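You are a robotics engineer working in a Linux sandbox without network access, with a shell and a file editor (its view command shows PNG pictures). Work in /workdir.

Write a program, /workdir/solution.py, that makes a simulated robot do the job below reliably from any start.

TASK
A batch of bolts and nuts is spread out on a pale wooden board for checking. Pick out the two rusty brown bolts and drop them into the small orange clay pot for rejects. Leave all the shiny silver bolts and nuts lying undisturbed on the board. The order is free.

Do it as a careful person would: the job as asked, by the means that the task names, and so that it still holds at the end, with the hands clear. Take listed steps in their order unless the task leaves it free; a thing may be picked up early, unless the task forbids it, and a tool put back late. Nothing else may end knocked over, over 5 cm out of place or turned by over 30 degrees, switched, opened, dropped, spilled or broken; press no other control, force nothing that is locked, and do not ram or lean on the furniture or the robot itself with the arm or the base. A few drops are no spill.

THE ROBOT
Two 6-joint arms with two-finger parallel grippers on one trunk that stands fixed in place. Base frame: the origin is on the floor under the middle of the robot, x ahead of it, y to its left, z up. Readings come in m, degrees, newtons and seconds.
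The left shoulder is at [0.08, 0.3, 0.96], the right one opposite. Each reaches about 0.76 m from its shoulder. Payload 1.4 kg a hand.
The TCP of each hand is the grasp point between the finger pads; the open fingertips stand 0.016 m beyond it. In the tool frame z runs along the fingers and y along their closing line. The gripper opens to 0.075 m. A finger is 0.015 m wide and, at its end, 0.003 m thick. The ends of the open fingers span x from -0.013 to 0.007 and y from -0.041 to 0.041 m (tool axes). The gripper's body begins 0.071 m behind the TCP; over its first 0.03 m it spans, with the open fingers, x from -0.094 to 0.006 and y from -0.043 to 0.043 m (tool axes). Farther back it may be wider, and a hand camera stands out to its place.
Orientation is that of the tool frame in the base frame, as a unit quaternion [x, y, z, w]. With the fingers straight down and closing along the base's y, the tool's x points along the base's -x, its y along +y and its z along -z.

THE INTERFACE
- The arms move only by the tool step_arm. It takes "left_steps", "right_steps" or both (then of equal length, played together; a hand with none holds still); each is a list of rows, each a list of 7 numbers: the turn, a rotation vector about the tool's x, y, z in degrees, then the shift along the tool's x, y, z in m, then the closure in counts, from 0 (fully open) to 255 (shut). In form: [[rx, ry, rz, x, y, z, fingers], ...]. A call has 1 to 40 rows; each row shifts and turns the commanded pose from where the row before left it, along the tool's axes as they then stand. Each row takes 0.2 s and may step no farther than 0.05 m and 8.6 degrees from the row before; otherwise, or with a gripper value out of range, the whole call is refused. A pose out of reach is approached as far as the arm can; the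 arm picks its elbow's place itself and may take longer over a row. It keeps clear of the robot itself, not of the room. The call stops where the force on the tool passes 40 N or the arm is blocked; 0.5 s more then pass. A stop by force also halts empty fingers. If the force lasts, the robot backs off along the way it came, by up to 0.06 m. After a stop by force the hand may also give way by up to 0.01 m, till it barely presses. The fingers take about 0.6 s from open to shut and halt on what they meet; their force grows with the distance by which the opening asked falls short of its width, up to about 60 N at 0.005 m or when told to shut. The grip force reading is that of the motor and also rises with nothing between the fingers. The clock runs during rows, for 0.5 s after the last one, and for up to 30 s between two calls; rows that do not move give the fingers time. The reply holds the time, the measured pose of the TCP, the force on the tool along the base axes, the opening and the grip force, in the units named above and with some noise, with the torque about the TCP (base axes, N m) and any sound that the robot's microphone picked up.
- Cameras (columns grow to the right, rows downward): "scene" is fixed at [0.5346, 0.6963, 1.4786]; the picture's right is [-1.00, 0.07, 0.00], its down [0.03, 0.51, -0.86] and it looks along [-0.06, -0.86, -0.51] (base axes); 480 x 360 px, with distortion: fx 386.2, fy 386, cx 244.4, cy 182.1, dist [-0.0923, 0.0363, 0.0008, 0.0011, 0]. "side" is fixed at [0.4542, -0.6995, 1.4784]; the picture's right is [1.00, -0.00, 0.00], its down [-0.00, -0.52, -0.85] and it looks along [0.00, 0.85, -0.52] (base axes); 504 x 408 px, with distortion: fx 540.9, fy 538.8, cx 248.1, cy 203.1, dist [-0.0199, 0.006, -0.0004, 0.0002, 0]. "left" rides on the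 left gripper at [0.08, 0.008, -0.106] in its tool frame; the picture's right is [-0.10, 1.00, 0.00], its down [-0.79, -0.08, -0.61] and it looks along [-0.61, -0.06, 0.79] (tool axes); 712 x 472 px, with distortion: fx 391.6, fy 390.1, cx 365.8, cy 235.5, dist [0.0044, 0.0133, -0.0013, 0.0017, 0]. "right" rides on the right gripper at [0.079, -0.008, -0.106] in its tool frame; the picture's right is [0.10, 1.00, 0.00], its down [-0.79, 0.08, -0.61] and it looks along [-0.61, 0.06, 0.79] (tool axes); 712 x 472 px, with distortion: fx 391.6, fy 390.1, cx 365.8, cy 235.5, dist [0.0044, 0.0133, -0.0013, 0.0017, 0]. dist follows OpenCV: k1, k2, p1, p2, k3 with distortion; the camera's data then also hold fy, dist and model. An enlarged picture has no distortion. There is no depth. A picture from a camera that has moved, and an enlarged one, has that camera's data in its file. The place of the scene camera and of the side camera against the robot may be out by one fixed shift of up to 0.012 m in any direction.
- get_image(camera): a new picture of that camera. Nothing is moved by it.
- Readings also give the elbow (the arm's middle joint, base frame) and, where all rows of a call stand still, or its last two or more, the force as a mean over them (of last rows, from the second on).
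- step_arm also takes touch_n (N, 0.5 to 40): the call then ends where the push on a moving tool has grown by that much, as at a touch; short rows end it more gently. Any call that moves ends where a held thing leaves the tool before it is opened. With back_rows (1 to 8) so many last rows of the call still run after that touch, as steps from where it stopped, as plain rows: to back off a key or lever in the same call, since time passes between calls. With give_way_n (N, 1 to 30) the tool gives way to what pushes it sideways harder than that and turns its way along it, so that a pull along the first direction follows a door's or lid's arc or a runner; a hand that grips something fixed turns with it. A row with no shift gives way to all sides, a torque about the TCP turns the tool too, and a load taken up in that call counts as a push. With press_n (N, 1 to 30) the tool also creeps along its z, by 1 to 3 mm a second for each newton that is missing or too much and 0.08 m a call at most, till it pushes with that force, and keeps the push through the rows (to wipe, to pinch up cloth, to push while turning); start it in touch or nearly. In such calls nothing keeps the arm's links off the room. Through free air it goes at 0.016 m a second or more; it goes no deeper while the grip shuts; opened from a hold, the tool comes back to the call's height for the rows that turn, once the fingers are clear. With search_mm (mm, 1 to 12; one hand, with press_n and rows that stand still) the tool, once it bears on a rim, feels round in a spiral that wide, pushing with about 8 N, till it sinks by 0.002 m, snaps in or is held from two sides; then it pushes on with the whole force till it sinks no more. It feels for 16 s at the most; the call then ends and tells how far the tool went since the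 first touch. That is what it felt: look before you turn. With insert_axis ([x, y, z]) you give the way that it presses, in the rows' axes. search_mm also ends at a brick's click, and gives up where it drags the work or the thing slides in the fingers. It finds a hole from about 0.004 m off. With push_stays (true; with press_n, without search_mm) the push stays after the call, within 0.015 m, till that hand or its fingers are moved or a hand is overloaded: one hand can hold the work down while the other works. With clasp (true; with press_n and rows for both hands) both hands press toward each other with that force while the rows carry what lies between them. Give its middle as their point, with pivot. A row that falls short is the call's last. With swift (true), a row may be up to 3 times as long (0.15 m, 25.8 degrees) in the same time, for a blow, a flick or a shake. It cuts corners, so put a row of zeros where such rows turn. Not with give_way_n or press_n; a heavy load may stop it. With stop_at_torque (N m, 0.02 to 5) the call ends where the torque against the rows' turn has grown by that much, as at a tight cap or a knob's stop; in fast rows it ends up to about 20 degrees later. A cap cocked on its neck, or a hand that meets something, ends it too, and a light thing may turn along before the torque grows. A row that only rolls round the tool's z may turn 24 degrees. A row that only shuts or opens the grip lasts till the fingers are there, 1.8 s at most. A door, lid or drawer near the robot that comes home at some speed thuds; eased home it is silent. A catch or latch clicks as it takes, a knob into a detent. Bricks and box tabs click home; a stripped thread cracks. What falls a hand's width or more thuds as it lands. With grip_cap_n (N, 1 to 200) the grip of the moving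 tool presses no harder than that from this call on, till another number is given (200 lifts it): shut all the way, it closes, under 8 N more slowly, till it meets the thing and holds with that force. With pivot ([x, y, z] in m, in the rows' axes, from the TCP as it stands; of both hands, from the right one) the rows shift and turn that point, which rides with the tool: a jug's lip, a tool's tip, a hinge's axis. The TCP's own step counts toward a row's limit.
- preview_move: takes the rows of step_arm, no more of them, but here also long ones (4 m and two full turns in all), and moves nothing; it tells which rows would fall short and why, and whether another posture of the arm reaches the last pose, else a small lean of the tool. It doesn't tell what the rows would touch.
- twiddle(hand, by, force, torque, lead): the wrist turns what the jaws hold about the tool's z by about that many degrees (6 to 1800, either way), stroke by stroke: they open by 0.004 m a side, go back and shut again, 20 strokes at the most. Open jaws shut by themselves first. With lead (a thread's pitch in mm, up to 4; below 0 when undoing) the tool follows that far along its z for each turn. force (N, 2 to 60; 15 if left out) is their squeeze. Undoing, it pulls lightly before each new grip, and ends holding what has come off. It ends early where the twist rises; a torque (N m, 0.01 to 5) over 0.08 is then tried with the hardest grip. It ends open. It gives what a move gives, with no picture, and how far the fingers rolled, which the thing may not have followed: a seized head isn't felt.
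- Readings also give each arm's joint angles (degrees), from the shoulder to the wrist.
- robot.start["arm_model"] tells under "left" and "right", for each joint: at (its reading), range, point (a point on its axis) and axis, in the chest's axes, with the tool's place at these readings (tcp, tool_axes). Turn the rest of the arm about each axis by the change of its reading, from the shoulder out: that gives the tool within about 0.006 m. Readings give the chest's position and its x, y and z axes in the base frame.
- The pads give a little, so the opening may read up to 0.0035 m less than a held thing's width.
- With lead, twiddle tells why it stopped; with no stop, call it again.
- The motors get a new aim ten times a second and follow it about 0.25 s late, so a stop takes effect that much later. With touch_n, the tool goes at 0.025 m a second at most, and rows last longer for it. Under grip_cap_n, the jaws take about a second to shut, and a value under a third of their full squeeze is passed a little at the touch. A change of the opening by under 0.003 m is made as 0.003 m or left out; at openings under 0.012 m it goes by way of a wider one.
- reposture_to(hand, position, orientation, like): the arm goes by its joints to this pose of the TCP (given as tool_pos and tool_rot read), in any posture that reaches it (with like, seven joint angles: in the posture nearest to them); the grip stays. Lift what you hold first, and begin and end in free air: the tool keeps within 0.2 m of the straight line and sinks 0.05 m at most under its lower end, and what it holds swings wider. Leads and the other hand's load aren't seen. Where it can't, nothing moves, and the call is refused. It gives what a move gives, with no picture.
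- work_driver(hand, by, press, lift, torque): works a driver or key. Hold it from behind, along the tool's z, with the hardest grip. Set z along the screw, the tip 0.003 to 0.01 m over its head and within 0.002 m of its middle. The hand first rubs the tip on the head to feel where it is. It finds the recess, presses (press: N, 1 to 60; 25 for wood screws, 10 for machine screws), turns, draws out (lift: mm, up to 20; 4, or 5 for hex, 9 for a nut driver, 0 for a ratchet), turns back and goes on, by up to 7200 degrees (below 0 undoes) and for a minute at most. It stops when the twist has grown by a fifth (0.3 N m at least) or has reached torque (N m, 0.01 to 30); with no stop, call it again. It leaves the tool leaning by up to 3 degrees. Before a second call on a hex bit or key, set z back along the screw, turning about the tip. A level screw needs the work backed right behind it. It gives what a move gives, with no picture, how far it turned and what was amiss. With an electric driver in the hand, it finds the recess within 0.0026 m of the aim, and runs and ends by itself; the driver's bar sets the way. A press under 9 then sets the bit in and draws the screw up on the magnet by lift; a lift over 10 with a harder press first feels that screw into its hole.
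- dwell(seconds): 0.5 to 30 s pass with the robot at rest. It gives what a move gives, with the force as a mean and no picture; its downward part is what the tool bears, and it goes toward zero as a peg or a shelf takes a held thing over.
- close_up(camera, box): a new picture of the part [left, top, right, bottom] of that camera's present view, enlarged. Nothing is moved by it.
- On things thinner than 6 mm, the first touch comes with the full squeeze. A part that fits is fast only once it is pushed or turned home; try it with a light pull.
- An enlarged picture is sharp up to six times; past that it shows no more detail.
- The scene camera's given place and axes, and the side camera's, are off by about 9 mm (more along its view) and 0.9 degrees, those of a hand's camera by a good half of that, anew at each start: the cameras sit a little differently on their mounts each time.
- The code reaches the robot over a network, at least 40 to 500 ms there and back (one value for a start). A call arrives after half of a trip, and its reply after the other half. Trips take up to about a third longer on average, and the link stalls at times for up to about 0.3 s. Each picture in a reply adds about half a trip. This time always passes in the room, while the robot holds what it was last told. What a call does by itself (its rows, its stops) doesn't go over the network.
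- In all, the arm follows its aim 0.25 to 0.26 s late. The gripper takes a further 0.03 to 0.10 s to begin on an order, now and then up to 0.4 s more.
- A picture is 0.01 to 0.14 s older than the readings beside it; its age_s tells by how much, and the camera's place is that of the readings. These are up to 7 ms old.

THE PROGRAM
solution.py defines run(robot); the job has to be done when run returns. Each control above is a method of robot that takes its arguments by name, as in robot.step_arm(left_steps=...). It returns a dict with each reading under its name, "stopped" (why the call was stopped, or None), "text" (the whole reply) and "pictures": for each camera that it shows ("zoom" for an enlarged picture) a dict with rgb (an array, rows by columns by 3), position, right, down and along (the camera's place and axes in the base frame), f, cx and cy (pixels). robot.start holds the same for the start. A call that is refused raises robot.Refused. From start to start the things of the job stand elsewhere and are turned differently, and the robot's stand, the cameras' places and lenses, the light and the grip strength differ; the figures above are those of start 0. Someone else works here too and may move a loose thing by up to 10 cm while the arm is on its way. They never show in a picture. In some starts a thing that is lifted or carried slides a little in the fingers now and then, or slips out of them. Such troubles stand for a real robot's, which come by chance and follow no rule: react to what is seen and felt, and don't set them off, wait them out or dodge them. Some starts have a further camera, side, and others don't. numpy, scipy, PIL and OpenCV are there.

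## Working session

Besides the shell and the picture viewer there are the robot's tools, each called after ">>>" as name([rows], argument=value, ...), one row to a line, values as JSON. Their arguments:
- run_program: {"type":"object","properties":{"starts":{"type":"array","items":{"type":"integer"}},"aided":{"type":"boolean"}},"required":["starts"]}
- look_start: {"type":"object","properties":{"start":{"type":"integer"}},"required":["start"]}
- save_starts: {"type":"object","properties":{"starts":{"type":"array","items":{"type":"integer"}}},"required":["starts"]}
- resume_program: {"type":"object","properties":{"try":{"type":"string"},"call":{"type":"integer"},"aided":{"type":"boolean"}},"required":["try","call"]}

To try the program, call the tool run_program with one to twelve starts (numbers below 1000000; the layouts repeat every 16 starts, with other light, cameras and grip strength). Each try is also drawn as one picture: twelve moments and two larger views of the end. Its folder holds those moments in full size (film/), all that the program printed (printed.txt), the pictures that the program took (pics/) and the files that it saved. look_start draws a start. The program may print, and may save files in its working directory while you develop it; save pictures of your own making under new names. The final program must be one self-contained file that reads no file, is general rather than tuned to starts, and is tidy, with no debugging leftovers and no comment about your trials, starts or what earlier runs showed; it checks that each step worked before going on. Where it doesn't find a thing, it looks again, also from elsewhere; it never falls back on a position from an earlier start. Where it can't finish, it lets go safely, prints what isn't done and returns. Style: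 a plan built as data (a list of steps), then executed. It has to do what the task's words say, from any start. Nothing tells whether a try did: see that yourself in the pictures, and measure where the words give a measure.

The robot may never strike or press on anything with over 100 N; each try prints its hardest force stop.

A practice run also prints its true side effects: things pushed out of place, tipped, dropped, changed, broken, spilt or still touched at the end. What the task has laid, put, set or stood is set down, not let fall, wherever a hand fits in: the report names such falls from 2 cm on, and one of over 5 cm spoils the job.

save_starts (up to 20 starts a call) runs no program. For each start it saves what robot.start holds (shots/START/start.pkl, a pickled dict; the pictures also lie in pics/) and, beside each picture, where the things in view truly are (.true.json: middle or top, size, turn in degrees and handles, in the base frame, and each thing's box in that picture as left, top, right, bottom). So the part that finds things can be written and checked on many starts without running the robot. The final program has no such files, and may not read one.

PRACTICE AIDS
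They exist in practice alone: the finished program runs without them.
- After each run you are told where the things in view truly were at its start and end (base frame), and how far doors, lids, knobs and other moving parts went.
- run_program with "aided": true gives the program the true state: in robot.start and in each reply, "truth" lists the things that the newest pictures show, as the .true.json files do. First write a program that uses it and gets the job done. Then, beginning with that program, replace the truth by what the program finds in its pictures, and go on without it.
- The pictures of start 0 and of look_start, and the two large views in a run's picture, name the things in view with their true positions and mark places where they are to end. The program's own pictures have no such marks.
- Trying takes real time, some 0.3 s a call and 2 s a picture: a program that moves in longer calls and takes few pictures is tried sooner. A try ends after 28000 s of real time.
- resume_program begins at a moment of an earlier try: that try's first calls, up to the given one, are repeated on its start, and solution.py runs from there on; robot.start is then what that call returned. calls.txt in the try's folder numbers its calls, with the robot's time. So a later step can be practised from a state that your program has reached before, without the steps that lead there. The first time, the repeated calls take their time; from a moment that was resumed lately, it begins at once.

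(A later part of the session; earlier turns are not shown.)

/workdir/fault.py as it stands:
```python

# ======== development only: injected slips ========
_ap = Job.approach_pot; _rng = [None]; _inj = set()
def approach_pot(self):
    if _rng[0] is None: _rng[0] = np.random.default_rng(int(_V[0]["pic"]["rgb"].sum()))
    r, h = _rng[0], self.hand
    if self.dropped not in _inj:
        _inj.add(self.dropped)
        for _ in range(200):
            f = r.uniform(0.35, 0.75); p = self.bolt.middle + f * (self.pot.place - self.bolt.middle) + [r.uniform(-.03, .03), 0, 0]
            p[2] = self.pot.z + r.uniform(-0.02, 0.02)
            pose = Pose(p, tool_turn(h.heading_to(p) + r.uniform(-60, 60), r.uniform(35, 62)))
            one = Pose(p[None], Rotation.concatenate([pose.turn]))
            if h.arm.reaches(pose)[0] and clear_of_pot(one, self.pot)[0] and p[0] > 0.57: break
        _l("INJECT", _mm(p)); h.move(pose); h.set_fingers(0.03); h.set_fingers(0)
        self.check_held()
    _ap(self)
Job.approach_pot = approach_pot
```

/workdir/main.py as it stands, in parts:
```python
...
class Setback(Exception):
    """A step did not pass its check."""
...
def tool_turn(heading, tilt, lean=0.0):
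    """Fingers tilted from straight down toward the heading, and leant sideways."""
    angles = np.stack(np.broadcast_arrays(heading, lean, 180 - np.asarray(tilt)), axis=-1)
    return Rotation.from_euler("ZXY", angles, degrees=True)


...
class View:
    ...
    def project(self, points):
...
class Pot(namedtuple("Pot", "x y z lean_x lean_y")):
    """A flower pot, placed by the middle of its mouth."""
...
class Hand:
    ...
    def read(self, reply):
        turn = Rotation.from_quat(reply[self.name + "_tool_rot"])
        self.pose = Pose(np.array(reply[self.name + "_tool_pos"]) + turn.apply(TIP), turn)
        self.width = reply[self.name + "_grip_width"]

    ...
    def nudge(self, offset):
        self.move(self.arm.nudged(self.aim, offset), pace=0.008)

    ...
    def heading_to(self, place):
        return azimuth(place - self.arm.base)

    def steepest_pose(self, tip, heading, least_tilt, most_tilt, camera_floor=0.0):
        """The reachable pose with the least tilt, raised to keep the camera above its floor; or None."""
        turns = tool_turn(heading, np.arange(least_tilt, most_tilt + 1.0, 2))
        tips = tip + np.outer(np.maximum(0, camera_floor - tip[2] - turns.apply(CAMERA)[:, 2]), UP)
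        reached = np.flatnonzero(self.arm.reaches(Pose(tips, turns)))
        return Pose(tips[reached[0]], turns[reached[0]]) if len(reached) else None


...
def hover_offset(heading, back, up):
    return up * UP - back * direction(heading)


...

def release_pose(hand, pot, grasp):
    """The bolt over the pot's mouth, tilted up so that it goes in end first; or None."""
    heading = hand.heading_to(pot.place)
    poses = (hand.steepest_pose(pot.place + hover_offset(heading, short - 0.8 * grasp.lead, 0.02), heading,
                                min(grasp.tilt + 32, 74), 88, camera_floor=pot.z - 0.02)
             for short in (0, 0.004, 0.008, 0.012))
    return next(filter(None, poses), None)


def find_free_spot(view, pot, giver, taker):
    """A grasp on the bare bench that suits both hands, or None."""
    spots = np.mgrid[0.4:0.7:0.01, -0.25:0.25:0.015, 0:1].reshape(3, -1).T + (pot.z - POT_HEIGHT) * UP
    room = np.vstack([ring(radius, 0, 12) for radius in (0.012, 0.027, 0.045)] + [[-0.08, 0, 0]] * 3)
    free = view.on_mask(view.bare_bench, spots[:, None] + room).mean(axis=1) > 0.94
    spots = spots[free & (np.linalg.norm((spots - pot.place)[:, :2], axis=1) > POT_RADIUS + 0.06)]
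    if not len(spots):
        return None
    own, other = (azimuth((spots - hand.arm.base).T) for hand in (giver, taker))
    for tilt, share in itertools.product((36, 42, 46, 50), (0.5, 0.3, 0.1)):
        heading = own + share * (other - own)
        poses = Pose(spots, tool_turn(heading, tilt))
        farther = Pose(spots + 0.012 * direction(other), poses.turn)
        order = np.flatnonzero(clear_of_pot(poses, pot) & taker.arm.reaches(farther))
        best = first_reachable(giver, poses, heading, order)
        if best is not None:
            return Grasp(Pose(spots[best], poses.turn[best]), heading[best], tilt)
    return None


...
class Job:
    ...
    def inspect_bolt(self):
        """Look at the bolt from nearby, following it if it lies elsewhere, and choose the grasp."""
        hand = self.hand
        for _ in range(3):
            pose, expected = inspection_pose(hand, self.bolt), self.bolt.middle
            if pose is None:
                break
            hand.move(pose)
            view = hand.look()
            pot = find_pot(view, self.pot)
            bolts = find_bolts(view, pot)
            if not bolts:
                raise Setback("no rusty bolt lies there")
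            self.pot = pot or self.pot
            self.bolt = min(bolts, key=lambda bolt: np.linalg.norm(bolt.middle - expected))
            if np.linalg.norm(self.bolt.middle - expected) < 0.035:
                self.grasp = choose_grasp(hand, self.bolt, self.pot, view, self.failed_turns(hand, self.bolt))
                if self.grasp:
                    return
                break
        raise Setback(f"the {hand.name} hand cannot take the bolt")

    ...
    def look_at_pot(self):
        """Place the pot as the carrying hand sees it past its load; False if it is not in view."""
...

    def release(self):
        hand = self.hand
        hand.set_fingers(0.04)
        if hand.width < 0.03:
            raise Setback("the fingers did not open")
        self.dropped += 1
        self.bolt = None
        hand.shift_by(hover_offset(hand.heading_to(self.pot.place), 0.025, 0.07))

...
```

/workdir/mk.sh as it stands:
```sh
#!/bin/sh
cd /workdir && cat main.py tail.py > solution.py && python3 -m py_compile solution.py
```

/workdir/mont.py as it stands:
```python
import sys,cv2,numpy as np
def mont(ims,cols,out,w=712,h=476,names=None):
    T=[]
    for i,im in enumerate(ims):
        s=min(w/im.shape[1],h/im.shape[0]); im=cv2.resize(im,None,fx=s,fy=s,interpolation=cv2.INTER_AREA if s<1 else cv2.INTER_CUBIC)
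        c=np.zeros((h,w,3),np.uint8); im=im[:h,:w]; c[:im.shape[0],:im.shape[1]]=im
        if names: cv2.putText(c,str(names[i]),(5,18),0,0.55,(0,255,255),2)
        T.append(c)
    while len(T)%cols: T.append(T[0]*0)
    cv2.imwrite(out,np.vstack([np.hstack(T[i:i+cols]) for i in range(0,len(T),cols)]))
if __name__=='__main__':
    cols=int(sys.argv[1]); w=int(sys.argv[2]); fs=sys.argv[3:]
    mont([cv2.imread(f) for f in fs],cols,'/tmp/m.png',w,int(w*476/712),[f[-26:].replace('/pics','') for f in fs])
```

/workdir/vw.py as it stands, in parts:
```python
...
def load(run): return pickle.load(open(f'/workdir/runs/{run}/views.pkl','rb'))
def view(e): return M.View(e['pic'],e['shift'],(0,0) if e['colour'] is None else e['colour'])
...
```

>>> run_program(starts=[100002,200004,300006,400007,500009])

```text
start 100002: the program ran to its end; ended at 235 s after 144 calls; force stops 0; side effects: none; picture: runs/012_start100002/film.png
truly, at the start (base frame, m): scrap bolt middle [0.6, -0.048, 0.906], turned 0.0 degrees; clay pot middle [0.583, -0.429, 0.921], turned 60.0 degrees; scrap bolt middle [0.63, -0.128, 0.906], turned 0.0 degrees; hex bolt middle [0.594, -0.088, 0.905], turned 0.0 degrees; hex bolt middle [0.583, -0.008, 0.904], turned 0.0 degrees; hex bolt middle [0.627, -0.158, 0.905], turned -1.0 degrees; hex bolt middle [0.635, -0.071, 0.903], turned 0.0 degrees; hex bolt middle [0.636, 0.001, 0.903], turned 0.0 degrees; hex bolt middle [0.58, -0.169, 0.904], turned -3.0 degrees; hex nut middle [0.64, -0.048, 0.904], turned 0.0 degrees; hex nut middle [0.547, -0.128, 0.905], turned 0.0 degrees; sign board middle [0.59, -0.088, 0.889], turned 90.0 degrees; wood block middle [0.775, 0.25, 0.925], turned -85.0 degrees; deck screw middle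 [0.6, -0.62, 0.981], slid to 0.0 (shut 0.0, open 0.027); battery pack middle [0.83, -0.3, 0.911], turned 8.0 degrees; yellow sponge middle [0.8, 0.475, 0.9]
truly, at the end (base frame, m): scrap bolt middle [0.582, -0.434, 0.907], turned -8.0 degrees; clay pot middle [0.581, -0.43, 0.921], turned 60.0 degrees; scrap bolt middle [0.557, -0.439, 0.939], turned -172.0 degrees; hex bolt middle [0.594, -0.088, 0.905], turned 0.0 degrees; hex bolt middle [0.583, -0.008, 0.904], turned 0.0 degrees; hex bolt middle [0.627, -0.158, 0.905], turned -1.0 degrees; hex bolt middle [0.635, -0.071, 0.903], turned 0.0 degrees; hex bolt middle [0.636, 0.001, 0.903], turned 0.0 degrees; hex bolt middle [0.58, -0.169, 0.904], turned -3.0 degrees; hex nut middle [0.64, -0.048, 0.904], turned 0.0 degrees; hex nut middle [0.547, -0.128, 0.905], turned 0.0 degrees; sign board middle [0.59, -0.088, 0.889], turned 90.0 degrees; wood block middle [0.775, 0.25, 0.925], turned -85.0 degrees; cordless drill chuck middle [0.768, -0.096, 1.107], turned to 0.0 degrees (shut 0.0, open 360.0); deck screw middle [0.6, -0.62, 0.981], slid to 0.0 (shut 0.0, open 0.027)
truly, parts that move: deck screw slides from 0 (shut) to 27 (open) mm: 0 at the start, 0 to 0 on the way, 0 at the end; cordless drill chuck turns from 0 (shut) to 360 (open) degrees: 0 at the start, 0 to 0 on the way, 0 at the end; cordless drill trigger slides from 0 (shut) to 8 (open) mm: -0 at the start, -0 to -0 on the way, -0 at the end
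approach_pot: the bolt slipped out
approach_pot: the bolt slipped out
Done: the rusty bolts are in the pot.

start 200004: the program ran to its end; ended at 220 s after 144 calls; force stops 0; side effects: none; picture: runs/012_start200004/film.png
truly, at the start (base frame, m): scrap bolt middle [0.6, -0.007, 0.906], turned 0.0 degrees; clay pot middle [0.615, -0.407, 0.921], turned 107.0 degrees; scrap bolt middle [0.63, -0.087, 0.906], turned 0.0 degrees; hex bolt middle [0.594, -0.047, 0.905], turned 0.0 degrees; hex bolt middle [0.583, 0.033, 0.904], turned 0.0 degrees; hex bolt middle [0.627, -0.117, 0.905], turned -1.0 degrees; hex bolt middle [0.635, -0.03, 0.903], turned 0.0 degrees; hex bolt middle [0.636, 0.042, 0.903], turned 0.0 degrees; hex bolt middle [0.58, -0.128, 0.904], turned -3.0 degrees; hex nut middle [0.64, -0.007, 0.904], turned 0.0 degrees; hex nut middle [0.547, -0.087, 0.905], turned 0.0 degrees; sign board middle [0.59, -0.047, 0.889], turned 90.0 degrees; wood block middle [0.775, 0.2, 0.925], turned -85.0 degrees; yellow sponge middle [0.8, 0.425, 0.9]; deck screw middle [0.6, -0.67, 0.981], slid to 0.0 (shut 0.0, open 0.027); battery pack middle [0.83, -0.35, 0.911], turned 8.0 degrees
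truly, at the end (base frame, m): scrap bolt middle [0.615, -0.42, 0.913], turned 84.0 degrees; clay pot middle [0.616, -0.406, 0.921], turned 105.0 degrees; scrap bolt middle [0.632, -0.409, 0.918], turned -55.0 degrees; hex bolt middle [0.594, -0.047, 0.905], turned 0.0 degrees; hex bolt middle [0.583, 0.033, 0.904], turned 0.0 degrees; hex bolt middle [0.627, -0.117, 0.905], turned -1.0 degrees; hex bolt middle [0.635, -0.03, 0.903], turned 0.0 degrees; hex bolt middle [0.636, 0.042, 0.903], turned 0.0 degrees; hex bolt middle [0.58, -0.128, 0.904], turned -3.0 degrees; hex nut middle [0.64, -0.007, 0.904], turned 0.0 degrees; hex nut middle [0.547, -0.087, 0.905], turned 0.0 degrees; sign board middle [0.59, -0.047, 0.889], turned 90.0 degrees; cordless drill chuck middle [0.768, -0.146, 1.107], turned to 0.0 degrees (shut 0.0, open 360.0); wood block middle [0.775, 0.2, 0.925], turned -85.0 degrees
truly, parts that move: deck screw slides from 0 (shut) to 27 (open) mm: 0 at the start, 0 to 0 on the way, 0 at the end; cordless drill chuck turns from 0 (shut) to 360 (open) degrees: 0 at the start, 0 to 0 on the way, 0 at the end; cordless drill trigger slides from 0 (shut) to 8 (open) mm: -0 at the start, -0 to -0 on the way, -0 at the end
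approach_pot: the bolt slipped out
approach_pot: the bolt slipped out
Done: the rusty bolts are in the pot.

start 300006: the program ran to its end; ended at 231 s after 144 calls; force stops 0; side effects: none; picture: runs/012_start300006/film.png
truly, at the start (base frame, m): scrap bolt middle [0.65, 0.262, 0.906], turned 0.0 degrees; clay pot middle [0.588, -0.09, 0.921], turned -179.0 degrees; scrap bolt middle [0.68, 0.182, 0.906], turned 0.0 degrees; hex bolt middle [0.644, 0.222, 0.905], turned 0.0 degrees; hex bolt middle [0.633, 0.302, 0.904], turned 0.0 degrees; hex bolt middle [0.677, 0.152, 0.905], turned -1.0 degrees; hex bolt middle [0.685, 0.239, 0.903], turned 0.0 degrees; hex bolt middle [0.686, 0.311, 0.903], turned 0.0 degrees; hex bolt middle [0.63, 0.141, 0.904], turned -3.0 degrees; hex nut middle [0.69, 0.262, 0.904], turned 0.0 degrees; hex nut middle [0.597, 0.182, 0.905], turned 0.0 degrees; sign board middle [0.64, 0.222, 0.889], turned 90.0 degrees; wood block middle [0.825, 0.25, 0.925], turned -85.0 degrees
truly, at the end (base frame, m): scrap bolt middle [0.589, -0.093, 0.906], turned -37.0 degrees; clay pot middle [0.588, -0.09, 0.921], turned -179.0 degrees; scrap bolt middle [0.59, -0.092, 0.939], turned 19.0 degrees; hex bolt middle [0.644, 0.222, 0.905], turned 0.0 degrees; hex bolt middle [0.633, 0.302, 0.904], turned 0.0 degrees; hex bolt middle [0.677, 0.152, 0.905], turned -1.0 degrees; hex bolt middle [0.686, 0.239, 0.903], turned 0.0 degrees; hex bolt middle [0.687, 0.311, 0.903], turned 0.0 degrees; hex bolt middle [0.63, 0.141, 0.904], turned -3.0 degrees; hex nut middle [0.69, 0.262, 0.904], turned 0.0 degrees; hex nut middle [0.597, 0.182, 0.905], turned 0.0 degrees; sign board middle [0.64, 0.222, 0.889],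 turned 90.0 degrees
truly, parts that move: cordless drill chuck turns from 0 (shut) to 360 (open) degrees: 0 at the start, 0 to 0 on the way, 0 at the end; deck screw slides from 0 (shut) to 27 (open) mm: 0 at the start, 0 to 0 on the way, 0 at the end; cordless drill trigger slides from 0 (shut) to 8 (open) mm: -0 at the start, -0 to -0 on the way, -0 at the end
approach_pot: the bolt slipped out
approach_pot: the bolt slipped out
Done: the rusty bolts are in the pot.

start 400007: the program ran to its end; ended at 212 s after 148 calls; force stops 0; side effects: none; picture: runs/012_start400007/film.png
truly, at the start (base frame, m): scrap bolt middle [0.6, 0.066, 0.906], turned 0.0 degrees; clay pot middle [0.589, -0.281, 0.921], turned -106.0 degrees; scrap bolt middle [0.63, -0.014, 0.906], turned 0.0 degrees; hex bolt middle [0.594, 0.026, 0.905], turned 0.0 degrees; hex bolt middle [0.583, 0.106, 0.904], turned 0.0 degrees; hex bolt middle [0.627, -0.044, 0.905], turned -1.0 degrees; hex bolt middle [0.635, 0.043, 0.903], turned 0.0 degrees; hex bolt middle [0.636, 0.115, 0.903], turned 0.0 degrees; hex bolt middle [0.58, -0.055, 0.904], turned -3.0 degrees; hex nut middle [0.64, 0.066, 0.904], turned 0.0 degrees; hex nut middle [0.547, -0.014, 0.905], turned 0.0 degrees; sign board middle [0.59, 0.026, 0.889], turned 90.0 degrees; wood block middle [0.775, 0.3, 0.925], turned -85.0 degrees; screw board middle [0.6, -0.65, 0.918], turned -90.0 degrees; battery pack middle [0.83, -0.25, 0.911], turned 8.0 degrees
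truly, at the end (base frame, m): scrap bolt middle [0.58, -0.275, 0.918], turned 70.0 degrees; clay pot middle [0.59, -0.281, 0.921], turned -107.0 degrees; scrap bolt middle [0.594, -0.282, 0.913], turned -15.0 degrees; hex bolt middle [0.595, 0.026, 0.905], turned 0.0 degrees; hex bolt middle [0.583, 0.106, 0.904], turned 0.0 degrees; hex bolt middle [0.628, -0.044, 0.905], turned -1.0 degrees; hex bolt middle [0.638, 0.043, 0.903], turned 0.0 degrees; hex bolt middle [0.638, 0.115, 0.903], turned 0.0 degrees; hex bolt middle [0.581, -0.054, 0.904], turned -3.0 degrees; hex nut middle [0.641, 0.066, 0.904], turned 0.0 degrees; hex nut middle [0.548, -0.014, 0.905], turned 0.0 degrees; sign board middle [0.591, 0.025, 0.889], turned 90.0 degrees; wood block middle [0.775, 0.3, 0.925], turned -85.0 degrees; cordless drill chuck middle [0.768, -0.046, 1.107], turned to 0.0 degrees (shut 0.0, open 360.0)
truly, parts that move: deck screw slides from 0 (shut) to 27 (open) mm: 0 at the start, 0 to 0 on the way, 0 at the end; cordless drill chuck turns from 0 (shut) to 360 (open) degrees: 0 at the start, 0 to 0 on the way, 0 at the end; cordless drill trigger slides from 0 (shut) to 8 (open) mm: -0 at the start, -0 to -0 on the way, -0 at the end
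approach_pot: the bolt slipped out
approach_pot: the bolt slipped out
Done: the rusty bolts are in the pot.

start 500009: the program ran to its end; ended at 212 s after 132 calls; force stops 0; side effects: none; picture: runs/012_start500009/film.png
truly, at the start (base frame, m): scrap bolt middle [0.65, 0.333, 0.906], turned 0.0 degrees; clay pot middle [0.624, -0.01, 0.921], turned 36.0 degrees; scrap bolt middle [0.68, 0.253, 0.906], turned 0.0 degrees; hex bolt middle [0.644, 0.293, 0.905], turned 0.0 degrees; hex bolt middle [0.633, 0.373, 0.904], turned 0.0 degrees; hex bolt middle [0.677, 0.223, 0.905], turned -1.0 degrees; hex bolt middle [0.685, 0.31, 0.903], turned 0.0 degrees; hex bolt middle [0.686, 0.382, 0.903], turned 0.0 degrees; hex bolt middle [0.63, 0.212, 0.904], turned -3.0 degrees; hex nut middle [0.69, 0.333, 0.904], turned 0.0 degrees; hex nut middle [0.597, 0.253, 0.905], turned 0.0 degrees; sign board middle [0.64, 0.293, 0.889], turned 90.0 degrees; wood block middle [0.825, 0.3, 0.925], turned -85.0 degrees; screw board middle [0.65, -0.65, 0.918], turned -90.0 degrees
truly, at the end (base frame, m): scrap bolt middle [0.633, -0.019, 0.913], turned -14.0 degrees; clay pot middle [0.624, -0.009, 0.921], turned 35.0 degrees; scrap bolt middle [0.619, -0.016, 0.917], turned -111.0 degrees; hex bolt middle [0.644, 0.293, 0.905], turned 0.0 degrees; hex bolt middle [0.633, 0.373, 0.904], turned 0.0 degrees; hex bolt middle [0.677, 0.223, 0.905], turned -1.0 degrees; hex bolt middle [0.686, 0.31, 0.903], turned 0.0 degrees; hex bolt middle [0.687, 0.382, 0.903], turned 0.0 degrees; hex bolt middle [0.63, 0.212, 0.904], turned -3.0 degrees; hex nut middle [0.69, 0.333, 0.904], turned 0.0 degrees; hex nut middle [0.597, 0.253, 0.905],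 turned 0.0 degrees; sign board middle [0.64, 0.293, 0.889], turned 90.0 degrees
truly, parts that move: deck screw slides from 0 (shut) to 27 (open) mm: 0 at the start, 0 to 0 on the way, 0 at the end; cordless drill chuck turns from 0 (shut) to 360 (open) degrees: 0 at the start, 0 to 0 on the way, 0 at the end; cordless drill trigger slides from 0 (shut) to 8 (open) mm: -0 at the start, -0 to -0 on the way, -0 at the end
approach_pot: the bolt slipped out
approach_pot: the bolt slipped out
Done: the rusty bolts are in the pot.
```

```bash
cd /workdir && cat > potview.py <<'E'
import sys,cv2,numpy as np,vw,main as M
from mont import mont
ims=[];names=[]
for run in sys.argv[1:]:
    V=vw.load(run); c=[]
    for e in V[-8:]:
        p=[M.Pot(*t) for n,t in e.get('found',[]) if n=='Pot']
        if p:
            v=vw.view(e); d=p[0].place-v.origin; c.append((d[2]/np.linalg.norm(d),e,v.project(p[0].place)))
    for _,e,q in sorted(c,key=lambda t:t[0])[:2]:
        im=cv2.getRectSubPix(e['pic']['rgb'][...,::-1].copy(),(170,170),tuple(map(float,q))); ims.append(cv2.resize(im[::-1,::-1],(255,255),interpolation=cv2.INTER_CUBIC)); names.append(run[9:])
mont(ims,4,'/tmp/m.png',255,255,names)
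E
python3 potview.py 012_start100002 012_start300006; python3 dev_s.py 012; for d in runs/012*; do grep -A7 "STEP inspect" $d/log.txt | grep choose_grasp | cut -c20-140; done
```

```text
012 200004 L 63 pick 40 incl 31 beyond -2 aside 1 up 22 shift [1. 1.]
012 200004 L 54 pick 30 incl 31 beyond -2 aside -4 up 23 shift [0. 0.]
012 300006 L 56 pick 35 incl 31 beyond -2 aside -4 up 21 shift [0. 0.]
012 300006 L 64 pick 46 incl 27 beyond -0 aside -1 up 28 shift [-0. -3.]
012 400007 L 62 pick 30 incl 33 beyond -4 aside -3 up 33 shift [0. 2.]
012 400007 L 57 pick 35 incl 36 beyond 5 aside -5 up 35 shift [-1.  3.]
012 500009 L 54 pick 35 incl 32 beyond 8 aside 3 up 25 shift [-0. -0.]
012 500009 L 66 pick 40 incl 30 beyond 5 aside 4 up 22 shift [-0.  1.]
right Grasp[629.5, -128.7, 898.4] heading=-4.04 tilt=40 opening=0.025 lead=0.00372 cost=0.25
right Grasp[606.5, -41.6, 897.9] heading=-2.9 tilt=44 opening=0.025 lead=0.00787 cost=0.35
right Grasp[594.9, -358.5, 887.0] heading=24.4 tilt=20 opening=0.025 lead=-0.000515 cost=2.65
right Grasp[640.2, -273.3, 881.8] heading=-17.1 tilt=35 opening=0.025 lead=-0.00605 cost=0.125
right Grasp[627.5, -82.5, 896.5] heading=-2 tilt=42 opening=0.025 lead=0.00472 cost=0.3
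right Grasp[621.6, -231.0, 880.4] heading=54.6 tilt=40 opening=0.03 lead=0.0029 cost=3.11
right Grasp[604.9, -0.8, 896.6] heading=-2.34 tilt=48 opening=0.025 lead=0.0109 cost=1.59
right Grasp[582.8, -291.1, 877.4] heading=-26.8 tilt=30 opening=0.025 lead=0.00225 cost=0
left Grasp[646.5, 263.0, 886.8] heading=-1.14 tilt=35 opening=0.025 lead=0.00535 cost=0.125
left Grasp[579.0, 51.1, 870.8] heading=-18.9 tilt=35 opening=0.025 lead=0.00517 cost=0.125
left Grasp[675.5, 185.0, 887.7] heading=-0.101 tilt=44 opening=0.025 lead=0.0077 cost=0.35
right Grasp[596.9, 56.3, 872.3] heading=28.5 tilt=46 opening=0.025 lead=0.00799 cost=0.971
right Grasp[627.4, -18.5, 888.8] heading=-1.14 tilt=48 opening=0.025 lead=0.00926 cost=1.59
right Grasp[580.4, -159.4, 872.1] heading=9.18 tilt=30 opening=0.025 lead=0.00137 cost=0
right Grasp[605.4, 61.7, 890.2] heading=-1.37 tilt=50 opening=0.025 lead=0.0129 cost=4.61
right Grasp[605.5, -85.3, 884.2] heading=34.1 tilt=35 opening=0.025 lead=0.00411 cost=0.125
left Grasp[657.3, 334.6, 903.3] heading=0.393 tilt=40 opening=0.025 lead=0.00635 cost=0.25
left Grasp[610.4, 97.8, 887.6] heading=-7.88 tilt=35 opening=0.025 lead=0.00401 cost=0.125
left Grasp[681.7, 251.9, 907.5] heading=0.574 tilt=44 opening=0.025 lead=0.00597 cost=0.35
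left Grasp[633.6, 100.3, 888.0] heading=-3.99 tilt=40 opening=0.025 lead=0.00293 cost=0.25
```

View /tmp/m.png

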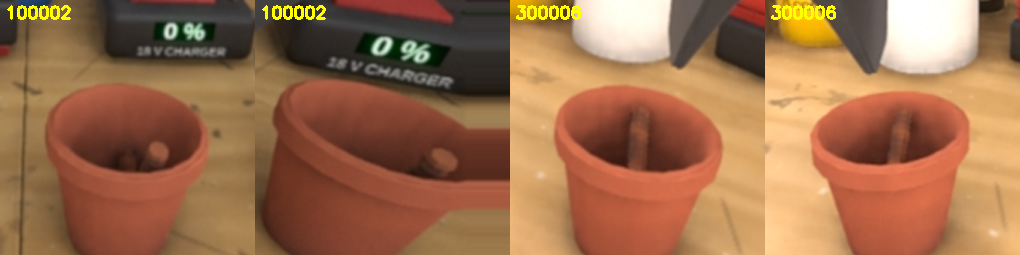

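```bash
cd /workdir && python3 - <<'E'
s=open('main.py').read()
def rep(a,b):
    global s
    assert s.count(a)==1,(s.count(a),a)
    s=s.replace(a,b)
a=s.index("def release_pose"); b=s.index("def find_free_spot")
s=s[:a]+'''def release_pose(hand, pot, grasp):
    """The bolt's low end over the middle of the pot, tilted up so that it goes in end first; or None."""
    heading, beyond = hand.heading_to(pot.place), 0.008 + 0.6 * grasp.lead
    poses = (hand.steepest_pose(pot.place + hover_offset(heading, short - beyond, 0.02), heading,
                                np.clip(grasp.tilt + 28, 74, 80), 88, camera_floor=pot.z - 0.02)
             for short in np.arange(0, 0.018, 0.004))
    return next(filter(None, poses), None)


'''+s[b:]
a=s.index("        for _ in range(3):\n            if not self.look_at_pot():"); b=s.index("    def release(self)")
s=s[:a]+'''        for _ in range(3):
            pose = self.look_at_pot() and release_pose(hand, self.pot, self.grasp)
            if not pose:
                break
            error = (pose.tip - hand.pose.tip) * [1, 1, 0]
            if np.linalg.norm(error) < 0.007:
                return
            if np.linalg.norm(error) > 0.025:
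                break
            hand.nudge(error)
        raise Setback("the pot is not under the bolt")

'''+s[b:]
open('main.py','w').write(s)
f=open('fault.py').read()
f=f.replace("r.uniform(0.35, 0.75)","r.uniform(0.25, 0.7)").replace("tool_turn(h.heading_to(p) + r.uniform(-60, 60), r.uniform(35, 62))","tool_turn(r.choice([-1,1]) * r.uniform(55, 105), r.uniform(15, 55), r.uniform(-30,30))").replace("range(200)","range(1500)")
open('fault.py','w').write(f)
E
./mk.sh; cat fault.py >> solution.py; python3 -m py_compile solution.py
```

```text
(no output)
```

>>> run_program(starts=[1000,2001,3004,4010,5012])

```text
start 1000: the program ran to its end; ended at 234 s after 145 calls; force stops 0; side effects: none; picture: runs/013_start1000/film.png
truly, at the start (base frame, m): scrap bolt middle [0.553, 0.14, 0.906], turned 0.0 degrees; clay pot middle [0.569, -0.208, 0.921], turned 103.0 degrees; scrap bolt middle [0.583, 0.06, 0.906], turned 0.0 degrees; hex bolt middle [0.547, 0.1, 0.905], turned 0.0 degrees; hex bolt middle [0.536, 0.18, 0.904], turned 0.0 degrees; hex bolt middle [0.58, 0.03, 0.905], turned -1.0 degrees; hex bolt middle [0.588, 0.117, 0.903], turned 0.0 degrees; hex bolt middle [0.589, 0.189, 0.903], turned 0.0 degrees; hex bolt middle [0.533, 0.019, 0.904], turned -3.0 degrees; hex nut middle [0.593, 0.14, 0.904], turned 0.0 degrees; hex nut middle [0.5, 0.06, 0.905], turned 0.0 degrees; sign board middle [0.543, 0.1, 0.889], turned 90.0 degrees; wood block middle [0.775, 0.3, 0.925], turned -85.0 degrees; screw board middle [0.6, -0.65, 0.918], turned -90.0 degrees; battery pack middle [0.83, -0.25, 0.911], turned 8.0 degrees
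truly, at the end (base frame, m): scrap bolt middle [0.586, -0.205, 0.913], turned -172.0 degrees; clay pot middle [0.573, -0.21, 0.921], turned 101.0 degrees; scrap bolt middle [0.559, -0.206, 0.918], turned -65.0 degrees; hex bolt middle [0.547, 0.1, 0.905], turned 0.0 degrees; hex bolt middle [0.536, 0.18, 0.904], turned 0.0 degrees; hex bolt middle [0.58, 0.03, 0.905], turned -1.0 degrees; hex bolt middle [0.589, 0.117, 0.903], turned 0.0 degrees; hex bolt middle [0.59, 0.189, 0.903], turned 0.0 degrees; hex bolt middle [0.533, 0.019, 0.904], turned -3.0 degrees; hex nut middle [0.593, 0.14, 0.904], turned 0.0 degrees; hex nut middle [0.5, 0.06, 0.905], turned 0.0 degrees; sign board middle [0.543, 0.1, 0.889], turned 90.0 degrees; wood block middle [0.775, 0.3, 0.925], turned -85.0 degrees; cordless drill chuck middle [0.768, -0.046, 1.107], turned to 0.0 degrees (shut 0.0, open 360.0)
truly, parts that move: cordless drill chuck turns from 0 (shut) to 360 (open) degrees: 0 at the start, 0 to 0 on the way, 0 at the end; cordless drill trigger slides from 0 (shut) to 8 (open) mm: -0 at the start, -0 to -0 on the way, -0 at the end; deck screw slides from 0 (shut) to 27 (open) mm: 0 at the start, 0 to 0 on the way, 0 at the end
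approach_pot: the bolt slipped out
approach_pot: the bolt slipped out
Done: the rusty bolts are in the pot.

start 2001: the program ran to its end; ended at 242 s after 129 calls; force stops 0; side effects: none; picture: runs/013_start2001/film.png
truly, at the start (base frame, m): scrap bolt middle [0.6, 0.0, 0.906], turned 0.0 degrees; clay pot middle [0.56, -0.275, 0.921], turned 94.0 degrees; scrap bolt middle [0.63, -0.08, 0.906], turned 0.0 degrees; hex bolt middle [0.594, -0.04, 0.905], turned 0.0 degrees; hex bolt middle [0.583, 0.04, 0.904], turned 0.0 degrees; hex bolt middle [0.627, -0.11, 0.905], turned -1.0 degrees; hex bolt middle [0.635, -0.023, 0.903], turned 0.0 degrees; hex bolt middle [0.636, 0.049, 0.903], turned 0.0 degrees; hex bolt middle [0.58, -0.121, 0.904], turned -3.0 degrees; hex nut middle [0.64, 0.0, 0.904], turned 0.0 degrees; hex nut middle [0.547, -0.08, 0.905], turned 0.0 degrees; sign board middle [0.59, -0.04, 0.889], turned 90.0 degrees; wood block middle [0.775, 0.2, 0.925], turned -85.0 degrees; yellow sponge middle [0.8, 0.425, 0.9]; deck screw middle [0.6, -0.67, 0.981], slid to 0.0 (shut 0.0, open 0.027); battery pack middle [0.83, -0.35, 0.911], turned 8.0 degrees
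truly, at the end (base frame, m): scrap bolt middle [0.585, -0.075, 0.905], turned -70.0 degrees; clay pot middle [0.56, -0.275, 0.921], turned 94.0 degrees; scrap bolt middle [0.63, -0.08, 0.906], turned 0.0 degrees; hex bolt middle [0.594, -0.04, 0.905], turned 0.0 degrees; hex bolt middle [0.583, 0.04, 0.904], turned 0.0 degrees; hex bolt middle [0.627, -0.11, 0.905], turned -1.0 degrees; hex bolt middle [0.635, -0.023, 0.903], turned 0.0 degrees; hex bolt middle [0.637, 0.049, 0.903], turned 0.0 degrees; hex bolt middle [0.58, -0.121, 0.904], turned -3.0 degrees; hex nut middle [0.64, 0.0, 0.904], turned 0.0 degrees; hex nut middle [0.545, -0.081, 0.905], turned 2.0 degrees; sign board middle [0.59, -0.04, 0.889], turned 90.0 degrees; cordless drill chuck middle [0.768, -0.146, 1.107], turned to 0.0 degrees (shut 0.0, open 360.0); paper towel roll middle [0.81, -0.035, 1.015], turned 0.0 degrees; cordless drill trigger middle [0.843, -0.174, 1.056], slid to -0.0 (shut 0.0, open 0.008); cordless drill middle [0.858, -0.179, 1.04], turned -110.0 degrees
truly, parts that move: deck screw slides from 0 (shut) to 27 (open) mm: 0 at the start, 0 to 0 on the way, 0 at the end; cordless drill chuck turns from 0 (shut) to 360 (open) degrees: 0 at the start, 0 to 0 on the way, 0 at the end; cordless drill trigger slides from 0 (shut) to 8 (open) mm: -0 at the start, -0 to -0 on the way, -0 at the end
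approach_pot: the bolt slipped out
inspect_bolt: no rusty bolt lies there
inspect_bolt: no rusty bolt lies there
inspect_bolt: no rusty bolt lies there
inspect_bolt: no rusty bolt lies there
inspect_bolt: no rusty bolt lies there
inspect_bolt: no rusty bolt lies there
inspect_bolt: no rusty bolt lies there
inspect_bolt: no rusty bolt lies there
inspect_bolt: no rusty bolt lies there
inspect_bolt: no rusty bolt lies there
inspect_bolt: no rusty bolt lies there
Not done: gave up with 0 of 2 rusty bolts in the pot.

start 3004: the program ran to its end; ended at 288 s after 167 calls; force stops 0; side effects: none; picture: runs/013_start3004/film.png
truly, at the start (base frame, m): scrap bolt middle [0.65, -0.027, 0.906], turned 0.0 degrees; clay pot middle [0.593, -0.349, 0.921], turned -75.0 degrees; scrap bolt middle [0.68, -0.107, 0.906], turned 0.0 degrees; hex bolt middle [0.644, -0.067, 0.905], turned 0.0 degrees; hex bolt middle [0.633, 0.013, 0.904], turned 0.0 degrees; hex bolt middle [0.677, -0.137, 0.905], turned -1.0 degrees; hex bolt middle [0.685, -0.05, 0.903], turned 0.0 degrees; hex bolt middle [0.686, 0.022, 0.903], turned 0.0 degrees; hex bolt middle [0.63, -0.148, 0.904], turned -3.0 degrees; hex nut middle [0.69, -0.027, 0.904], turned 0.0 degrees; hex nut middle [0.597, -0.107, 0.905], turned 0.0 degrees; sign board middle [0.64, -0.067, 0.889], turned 90.0 degrees; deck screw middle [0.65, -0.62, 0.981], slid to 0.0 (shut 0.0, open 0.027); wood block middle [0.825, 0.25, 0.925], turned -85.0 degrees
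truly, at the end (base frame, m): scrap bolt middle [0.595, -0.347, 0.905], turned -9.0 degrees; clay pot middle [0.593, -0.349, 0.921], turned -75.0 degrees; scrap bolt middle [0.654, -0.281, 0.887], turned 42.0 degrees; hex bolt middle [0.644, -0.067, 0.905], turned 0.0 degrees; hex bolt middle [0.633, 0.013, 0.904], turned 0.0 degrees; hex bolt middle [0.677, -0.137, 0.905], turned -1.0 degrees; hex bolt middle [0.686, -0.05, 0.903], turned 0.0 degrees; hex bolt middle [0.687, 0.022, 0.903], turned 0.0 degrees; hex bolt middle [0.63, -0.148, 0.904], turned -3.0 degrees; hex nut middle [0.69, -0.027, 0.904], turned 0.0 degrees; hex nut middle [0.597, -0.107, 0.905], turned 0.0 degrees; sign board middle [0.64, -0.067, 0.889], turned 90.0 degrees; cordless drill chuck middle [0.818, -0.096, 1.107], turned to 0.0 degrees (shut 0.0, open 360.0); deck screw middle [0.65, -0.62, 0.981], slid to 0.0 (shut 0.0, open 0.027); battery pack middle [0.88, -0.3, 0.911], turned 8.0 degrees; cordless drill trigger middle [0.893, -0.124, 1.056], slid to -0.0 (shut 0.0, open 0.008)
truly, parts that move: deck screw slides from 0 (shut) to 27 (open) mm: 0 at the start, 0 to 0 on the way, 0 at the end; cordless drill chuck turns from 0 (shut) to 360 (open) degrees: 0 at the start, 0 to 0 on the way, 0 at the end; cordless drill trigger slides from 0 (shut) to 8 (open) mm: -0 at the start, -0 to -0 on the way, -0 at the end
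approach_pot: the bolt slipped out
inspect_bolt: the right hand cannot take the bolt
inspect_bolt: the right hand cannot take the bolt
inspect_bolt: the right hand cannot take the bolt
inspect_bolt: the right hand cannot take the bolt
inspect_bolt: the right hand cannot take the bolt
inspect_bolt: the right hand cannot take the bolt
inspect_bolt: no rusty bolt lies there
inspect_bolt: the right hand cannot take the bolt
inspect_bolt: the right hand cannot take the bolt
inspect_bolt: the right hand cannot take the bolt
inspect_bolt: the right hand cannot take the bolt
Not done: gave up with 1 of 2 rusty bolts in the pot.

start 4010: the program ran to its end; ended at 487 s after 293 calls; force stops 0; side effects: my hex bolt was pushed out of place; picture: runs/013_start4010/film.png
truly, at the start (base frame, m): scrap bolt middle [0.6, 0.327, 0.906], turned 0.0 degrees; clay pot middle [0.621, -0.023, 0.921], turned -105.0 degrees; scrap bolt middle [0.63, 0.247, 0.906], turned 0.0 degrees; hex bolt middle [0.594, 0.287, 0.905], turned 0.0 degrees; hex bolt middle [0.583, 0.367, 0.904], turned 0.0 degrees; hex bolt middle [0.627, 0.217, 0.905], turned -1.0 degrees; hex bolt middle [0.635, 0.304, 0.903], turned 0.0 degrees; hex bolt middle [0.636, 0.376, 0.903], turned 0.0 degrees; hex bolt middle [0.58, 0.206, 0.904], turned -3.0 degrees; hex nut middle [0.64, 0.327, 0.904], turned 0.0 degrees; hex nut middle [0.547, 0.247, 0.905], turned 0.0 degrees; sign board middle [0.59, 0.287, 0.889], turned 90.0 degrees; wood block middle [0.775, 0.3, 0.925], turned -85.0 degrees; screw board middle [0.6, -0.65, 0.918], turned -90.0 degrees; battery pack middle [0.83, -0.25, 0.911], turned 8.0 degrees
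truly, at the end (base frame, m): scrap bolt middle [0.725, 0.208, 0.887], turned -73.0 degrees; clay pot middle [0.621, -0.023, 0.921], turned -105.0 degrees; scrap bolt middle [0.613, -0.019, 0.918], turned -3.0 degrees; hex bolt middle [0.609, 0.275, 0.905], turned 1.0 degrees; hex bolt middle [0.583, 0.367, 0.904], turned 0.0 degrees; hex bolt middle [0.627, 0.218, 0.905], turned 5.0 degrees; hex bolt middle [0.66, 0.297, 0.895], turned -53.0 degrees; hex bolt middle [0.663, 0.376, 0.895], turned 0.0 degrees; hex bolt middle [0.579, 0.206, 0.904], turned -5.0 degrees; hex nut middle [0.646, 0.327, 0.904], turned 0.0 degrees; hex nut middle [0.547, 0.247, 0.905], turned 0.0 degrees; wipes tub cap middle [0.83, 0.2, 1.103], turned -80.0 degrees; wipes tub middle [0.83, 0.2, 0.975], turned -80.0 degrees; wood block middle [0.775, 0.3, 0.925], turned -85.0 degrees; sign board middle [0.59, 0.287, 0.889], turned 90.0 degrees; paper towel roll middle [0.81, 0.065, 1.015], turned 0.0 degrees
truly, parts that move: deck screw slides from 0 (shut) to 27 (open) mm: 0 at the start, 0 to 0 on the way, 0 at the end; cordless drill chuck turns from 0 (shut) to 360 (open) degrees: 0 at the start, 0 to 0 on the way, 0 at the end; cordless drill trigger slides from 0 (shut) to 8 (open) mm: -0 at the start, -0 to -0 on the way, -0 at the end
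approach_pot: the bolt slipped out
straddle: the fingers do not get down beside the bolt
straddle: the fingers do not get down beside the bolt
straddle: the fingers do not get down beside the bolt
straddle: the fingers do not get down beside the bolt
grip: the fingers did not close on the bolt
grip: the fingers did not close on the bolt
line_up: the hand does not settle
line_up: the pose is out of reach
straddle: the fingers do not get down beside the bolt
straddle: the fingers do not get down beside the bolt
straddle: the fingers do not get down beside the bolt
Not done: gave up with 1 of 2 rusty bolts in the pot.

start 5012: the program ran to its end; ended at 227 s after 147 calls; force stops 0; side effects: none; picture: runs/013_start5012/film.png
truly, at the start (base frame, m): scrap bolt middle [0.6, -0.007, 0.906], turned 0.0 degrees; clay pot middle [0.615, -0.407, 0.921], turned 107.0 degrees; scrap bolt middle [0.63, -0.087, 0.906], turned 0.0 degrees; hex bolt middle [0.594, -0.047, 0.905], turned 0.0 degrees; hex bolt middle [0.583, 0.033, 0.904], turned 0.0 degrees; hex bolt middle [0.627, -0.117, 0.905], turned -1.0 degrees; hex bolt middle [0.635, -0.03, 0.903], turned 0.0 degrees; hex bolt middle [0.636, 0.042, 0.903], turned 0.0 degrees; hex bolt middle [0.58, -0.128, 0.904], turned -3.0 degrees; hex nut middle [0.64, -0.007, 0.904], turned 0.0 degrees; hex nut middle [0.547, -0.087, 0.905], turned 0.0 degrees; sign board middle [0.59, -0.047, 0.889], turned 90.0 degrees; wood block middle [0.775, 0.2, 0.925], turned -85.0 degrees; yellow sponge middle [0.8, 0.425, 0.9]; battery pack middle [0.83, -0.35, 0.911], turned 8.0 degrees
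truly, at the end (base frame, m): scrap bolt middle [0.616, -0.413, 0.907], turned -15.0 degrees; clay pot middle [0.615, -0.407, 0.921], turned 108.0 degrees; scrap bolt middle [0.616, -0.406, 0.927], turned 173.0 degrees; hex bolt middle [0.594, -0.047, 0.905], turned 0.0 degrees; hex bolt middle [0.583, 0.033, 0.904], turned 0.0 degrees; hex bolt middle [0.627, -0.117, 0.905], turned -1.0 degrees; hex bolt middle [0.635, -0.03, 0.903], turned 0.0 degrees; hex bolt middle [0.637, 0.042, 0.903], turned 0.0 degrees; hex bolt middle [0.58, -0.128, 0.904], turned -3.0 degrees; hex nut middle [0.64, -0.007, 0.904], turned 0.0 degrees; hex nut middle [0.547, -0.087, 0.905], turned 0.0 degrees; sign board middle [0.59, -0.047, 0.889], turned 90.0 degrees; cordless drill chuck middle [0.768, -0.146, 1.107], turned to 0.0 degrees (shut 0.0, open 360.0); wood block middle [0.775, 0.2, 0.925], turned -85.0 degrees
truly, parts that move: cordless drill chuck turns from 0 (shut) to 360 (open) degrees: 0 at the start, 0 to 0 on the way, 0 at the end; cordless drill trigger slides from 0 (shut) to 8 (open) mm: -0 at the start, -0 to -0 on the way, -0 at the end; deck screw slides from 0 (shut) to 27 (open) mm: 0 at the start, 0 to 0 on the way, 0 at the end
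approach_pot: the bolt slipped out
approach_pot: the bolt slipped out
Done: the rusty bolts are in the pot.
```

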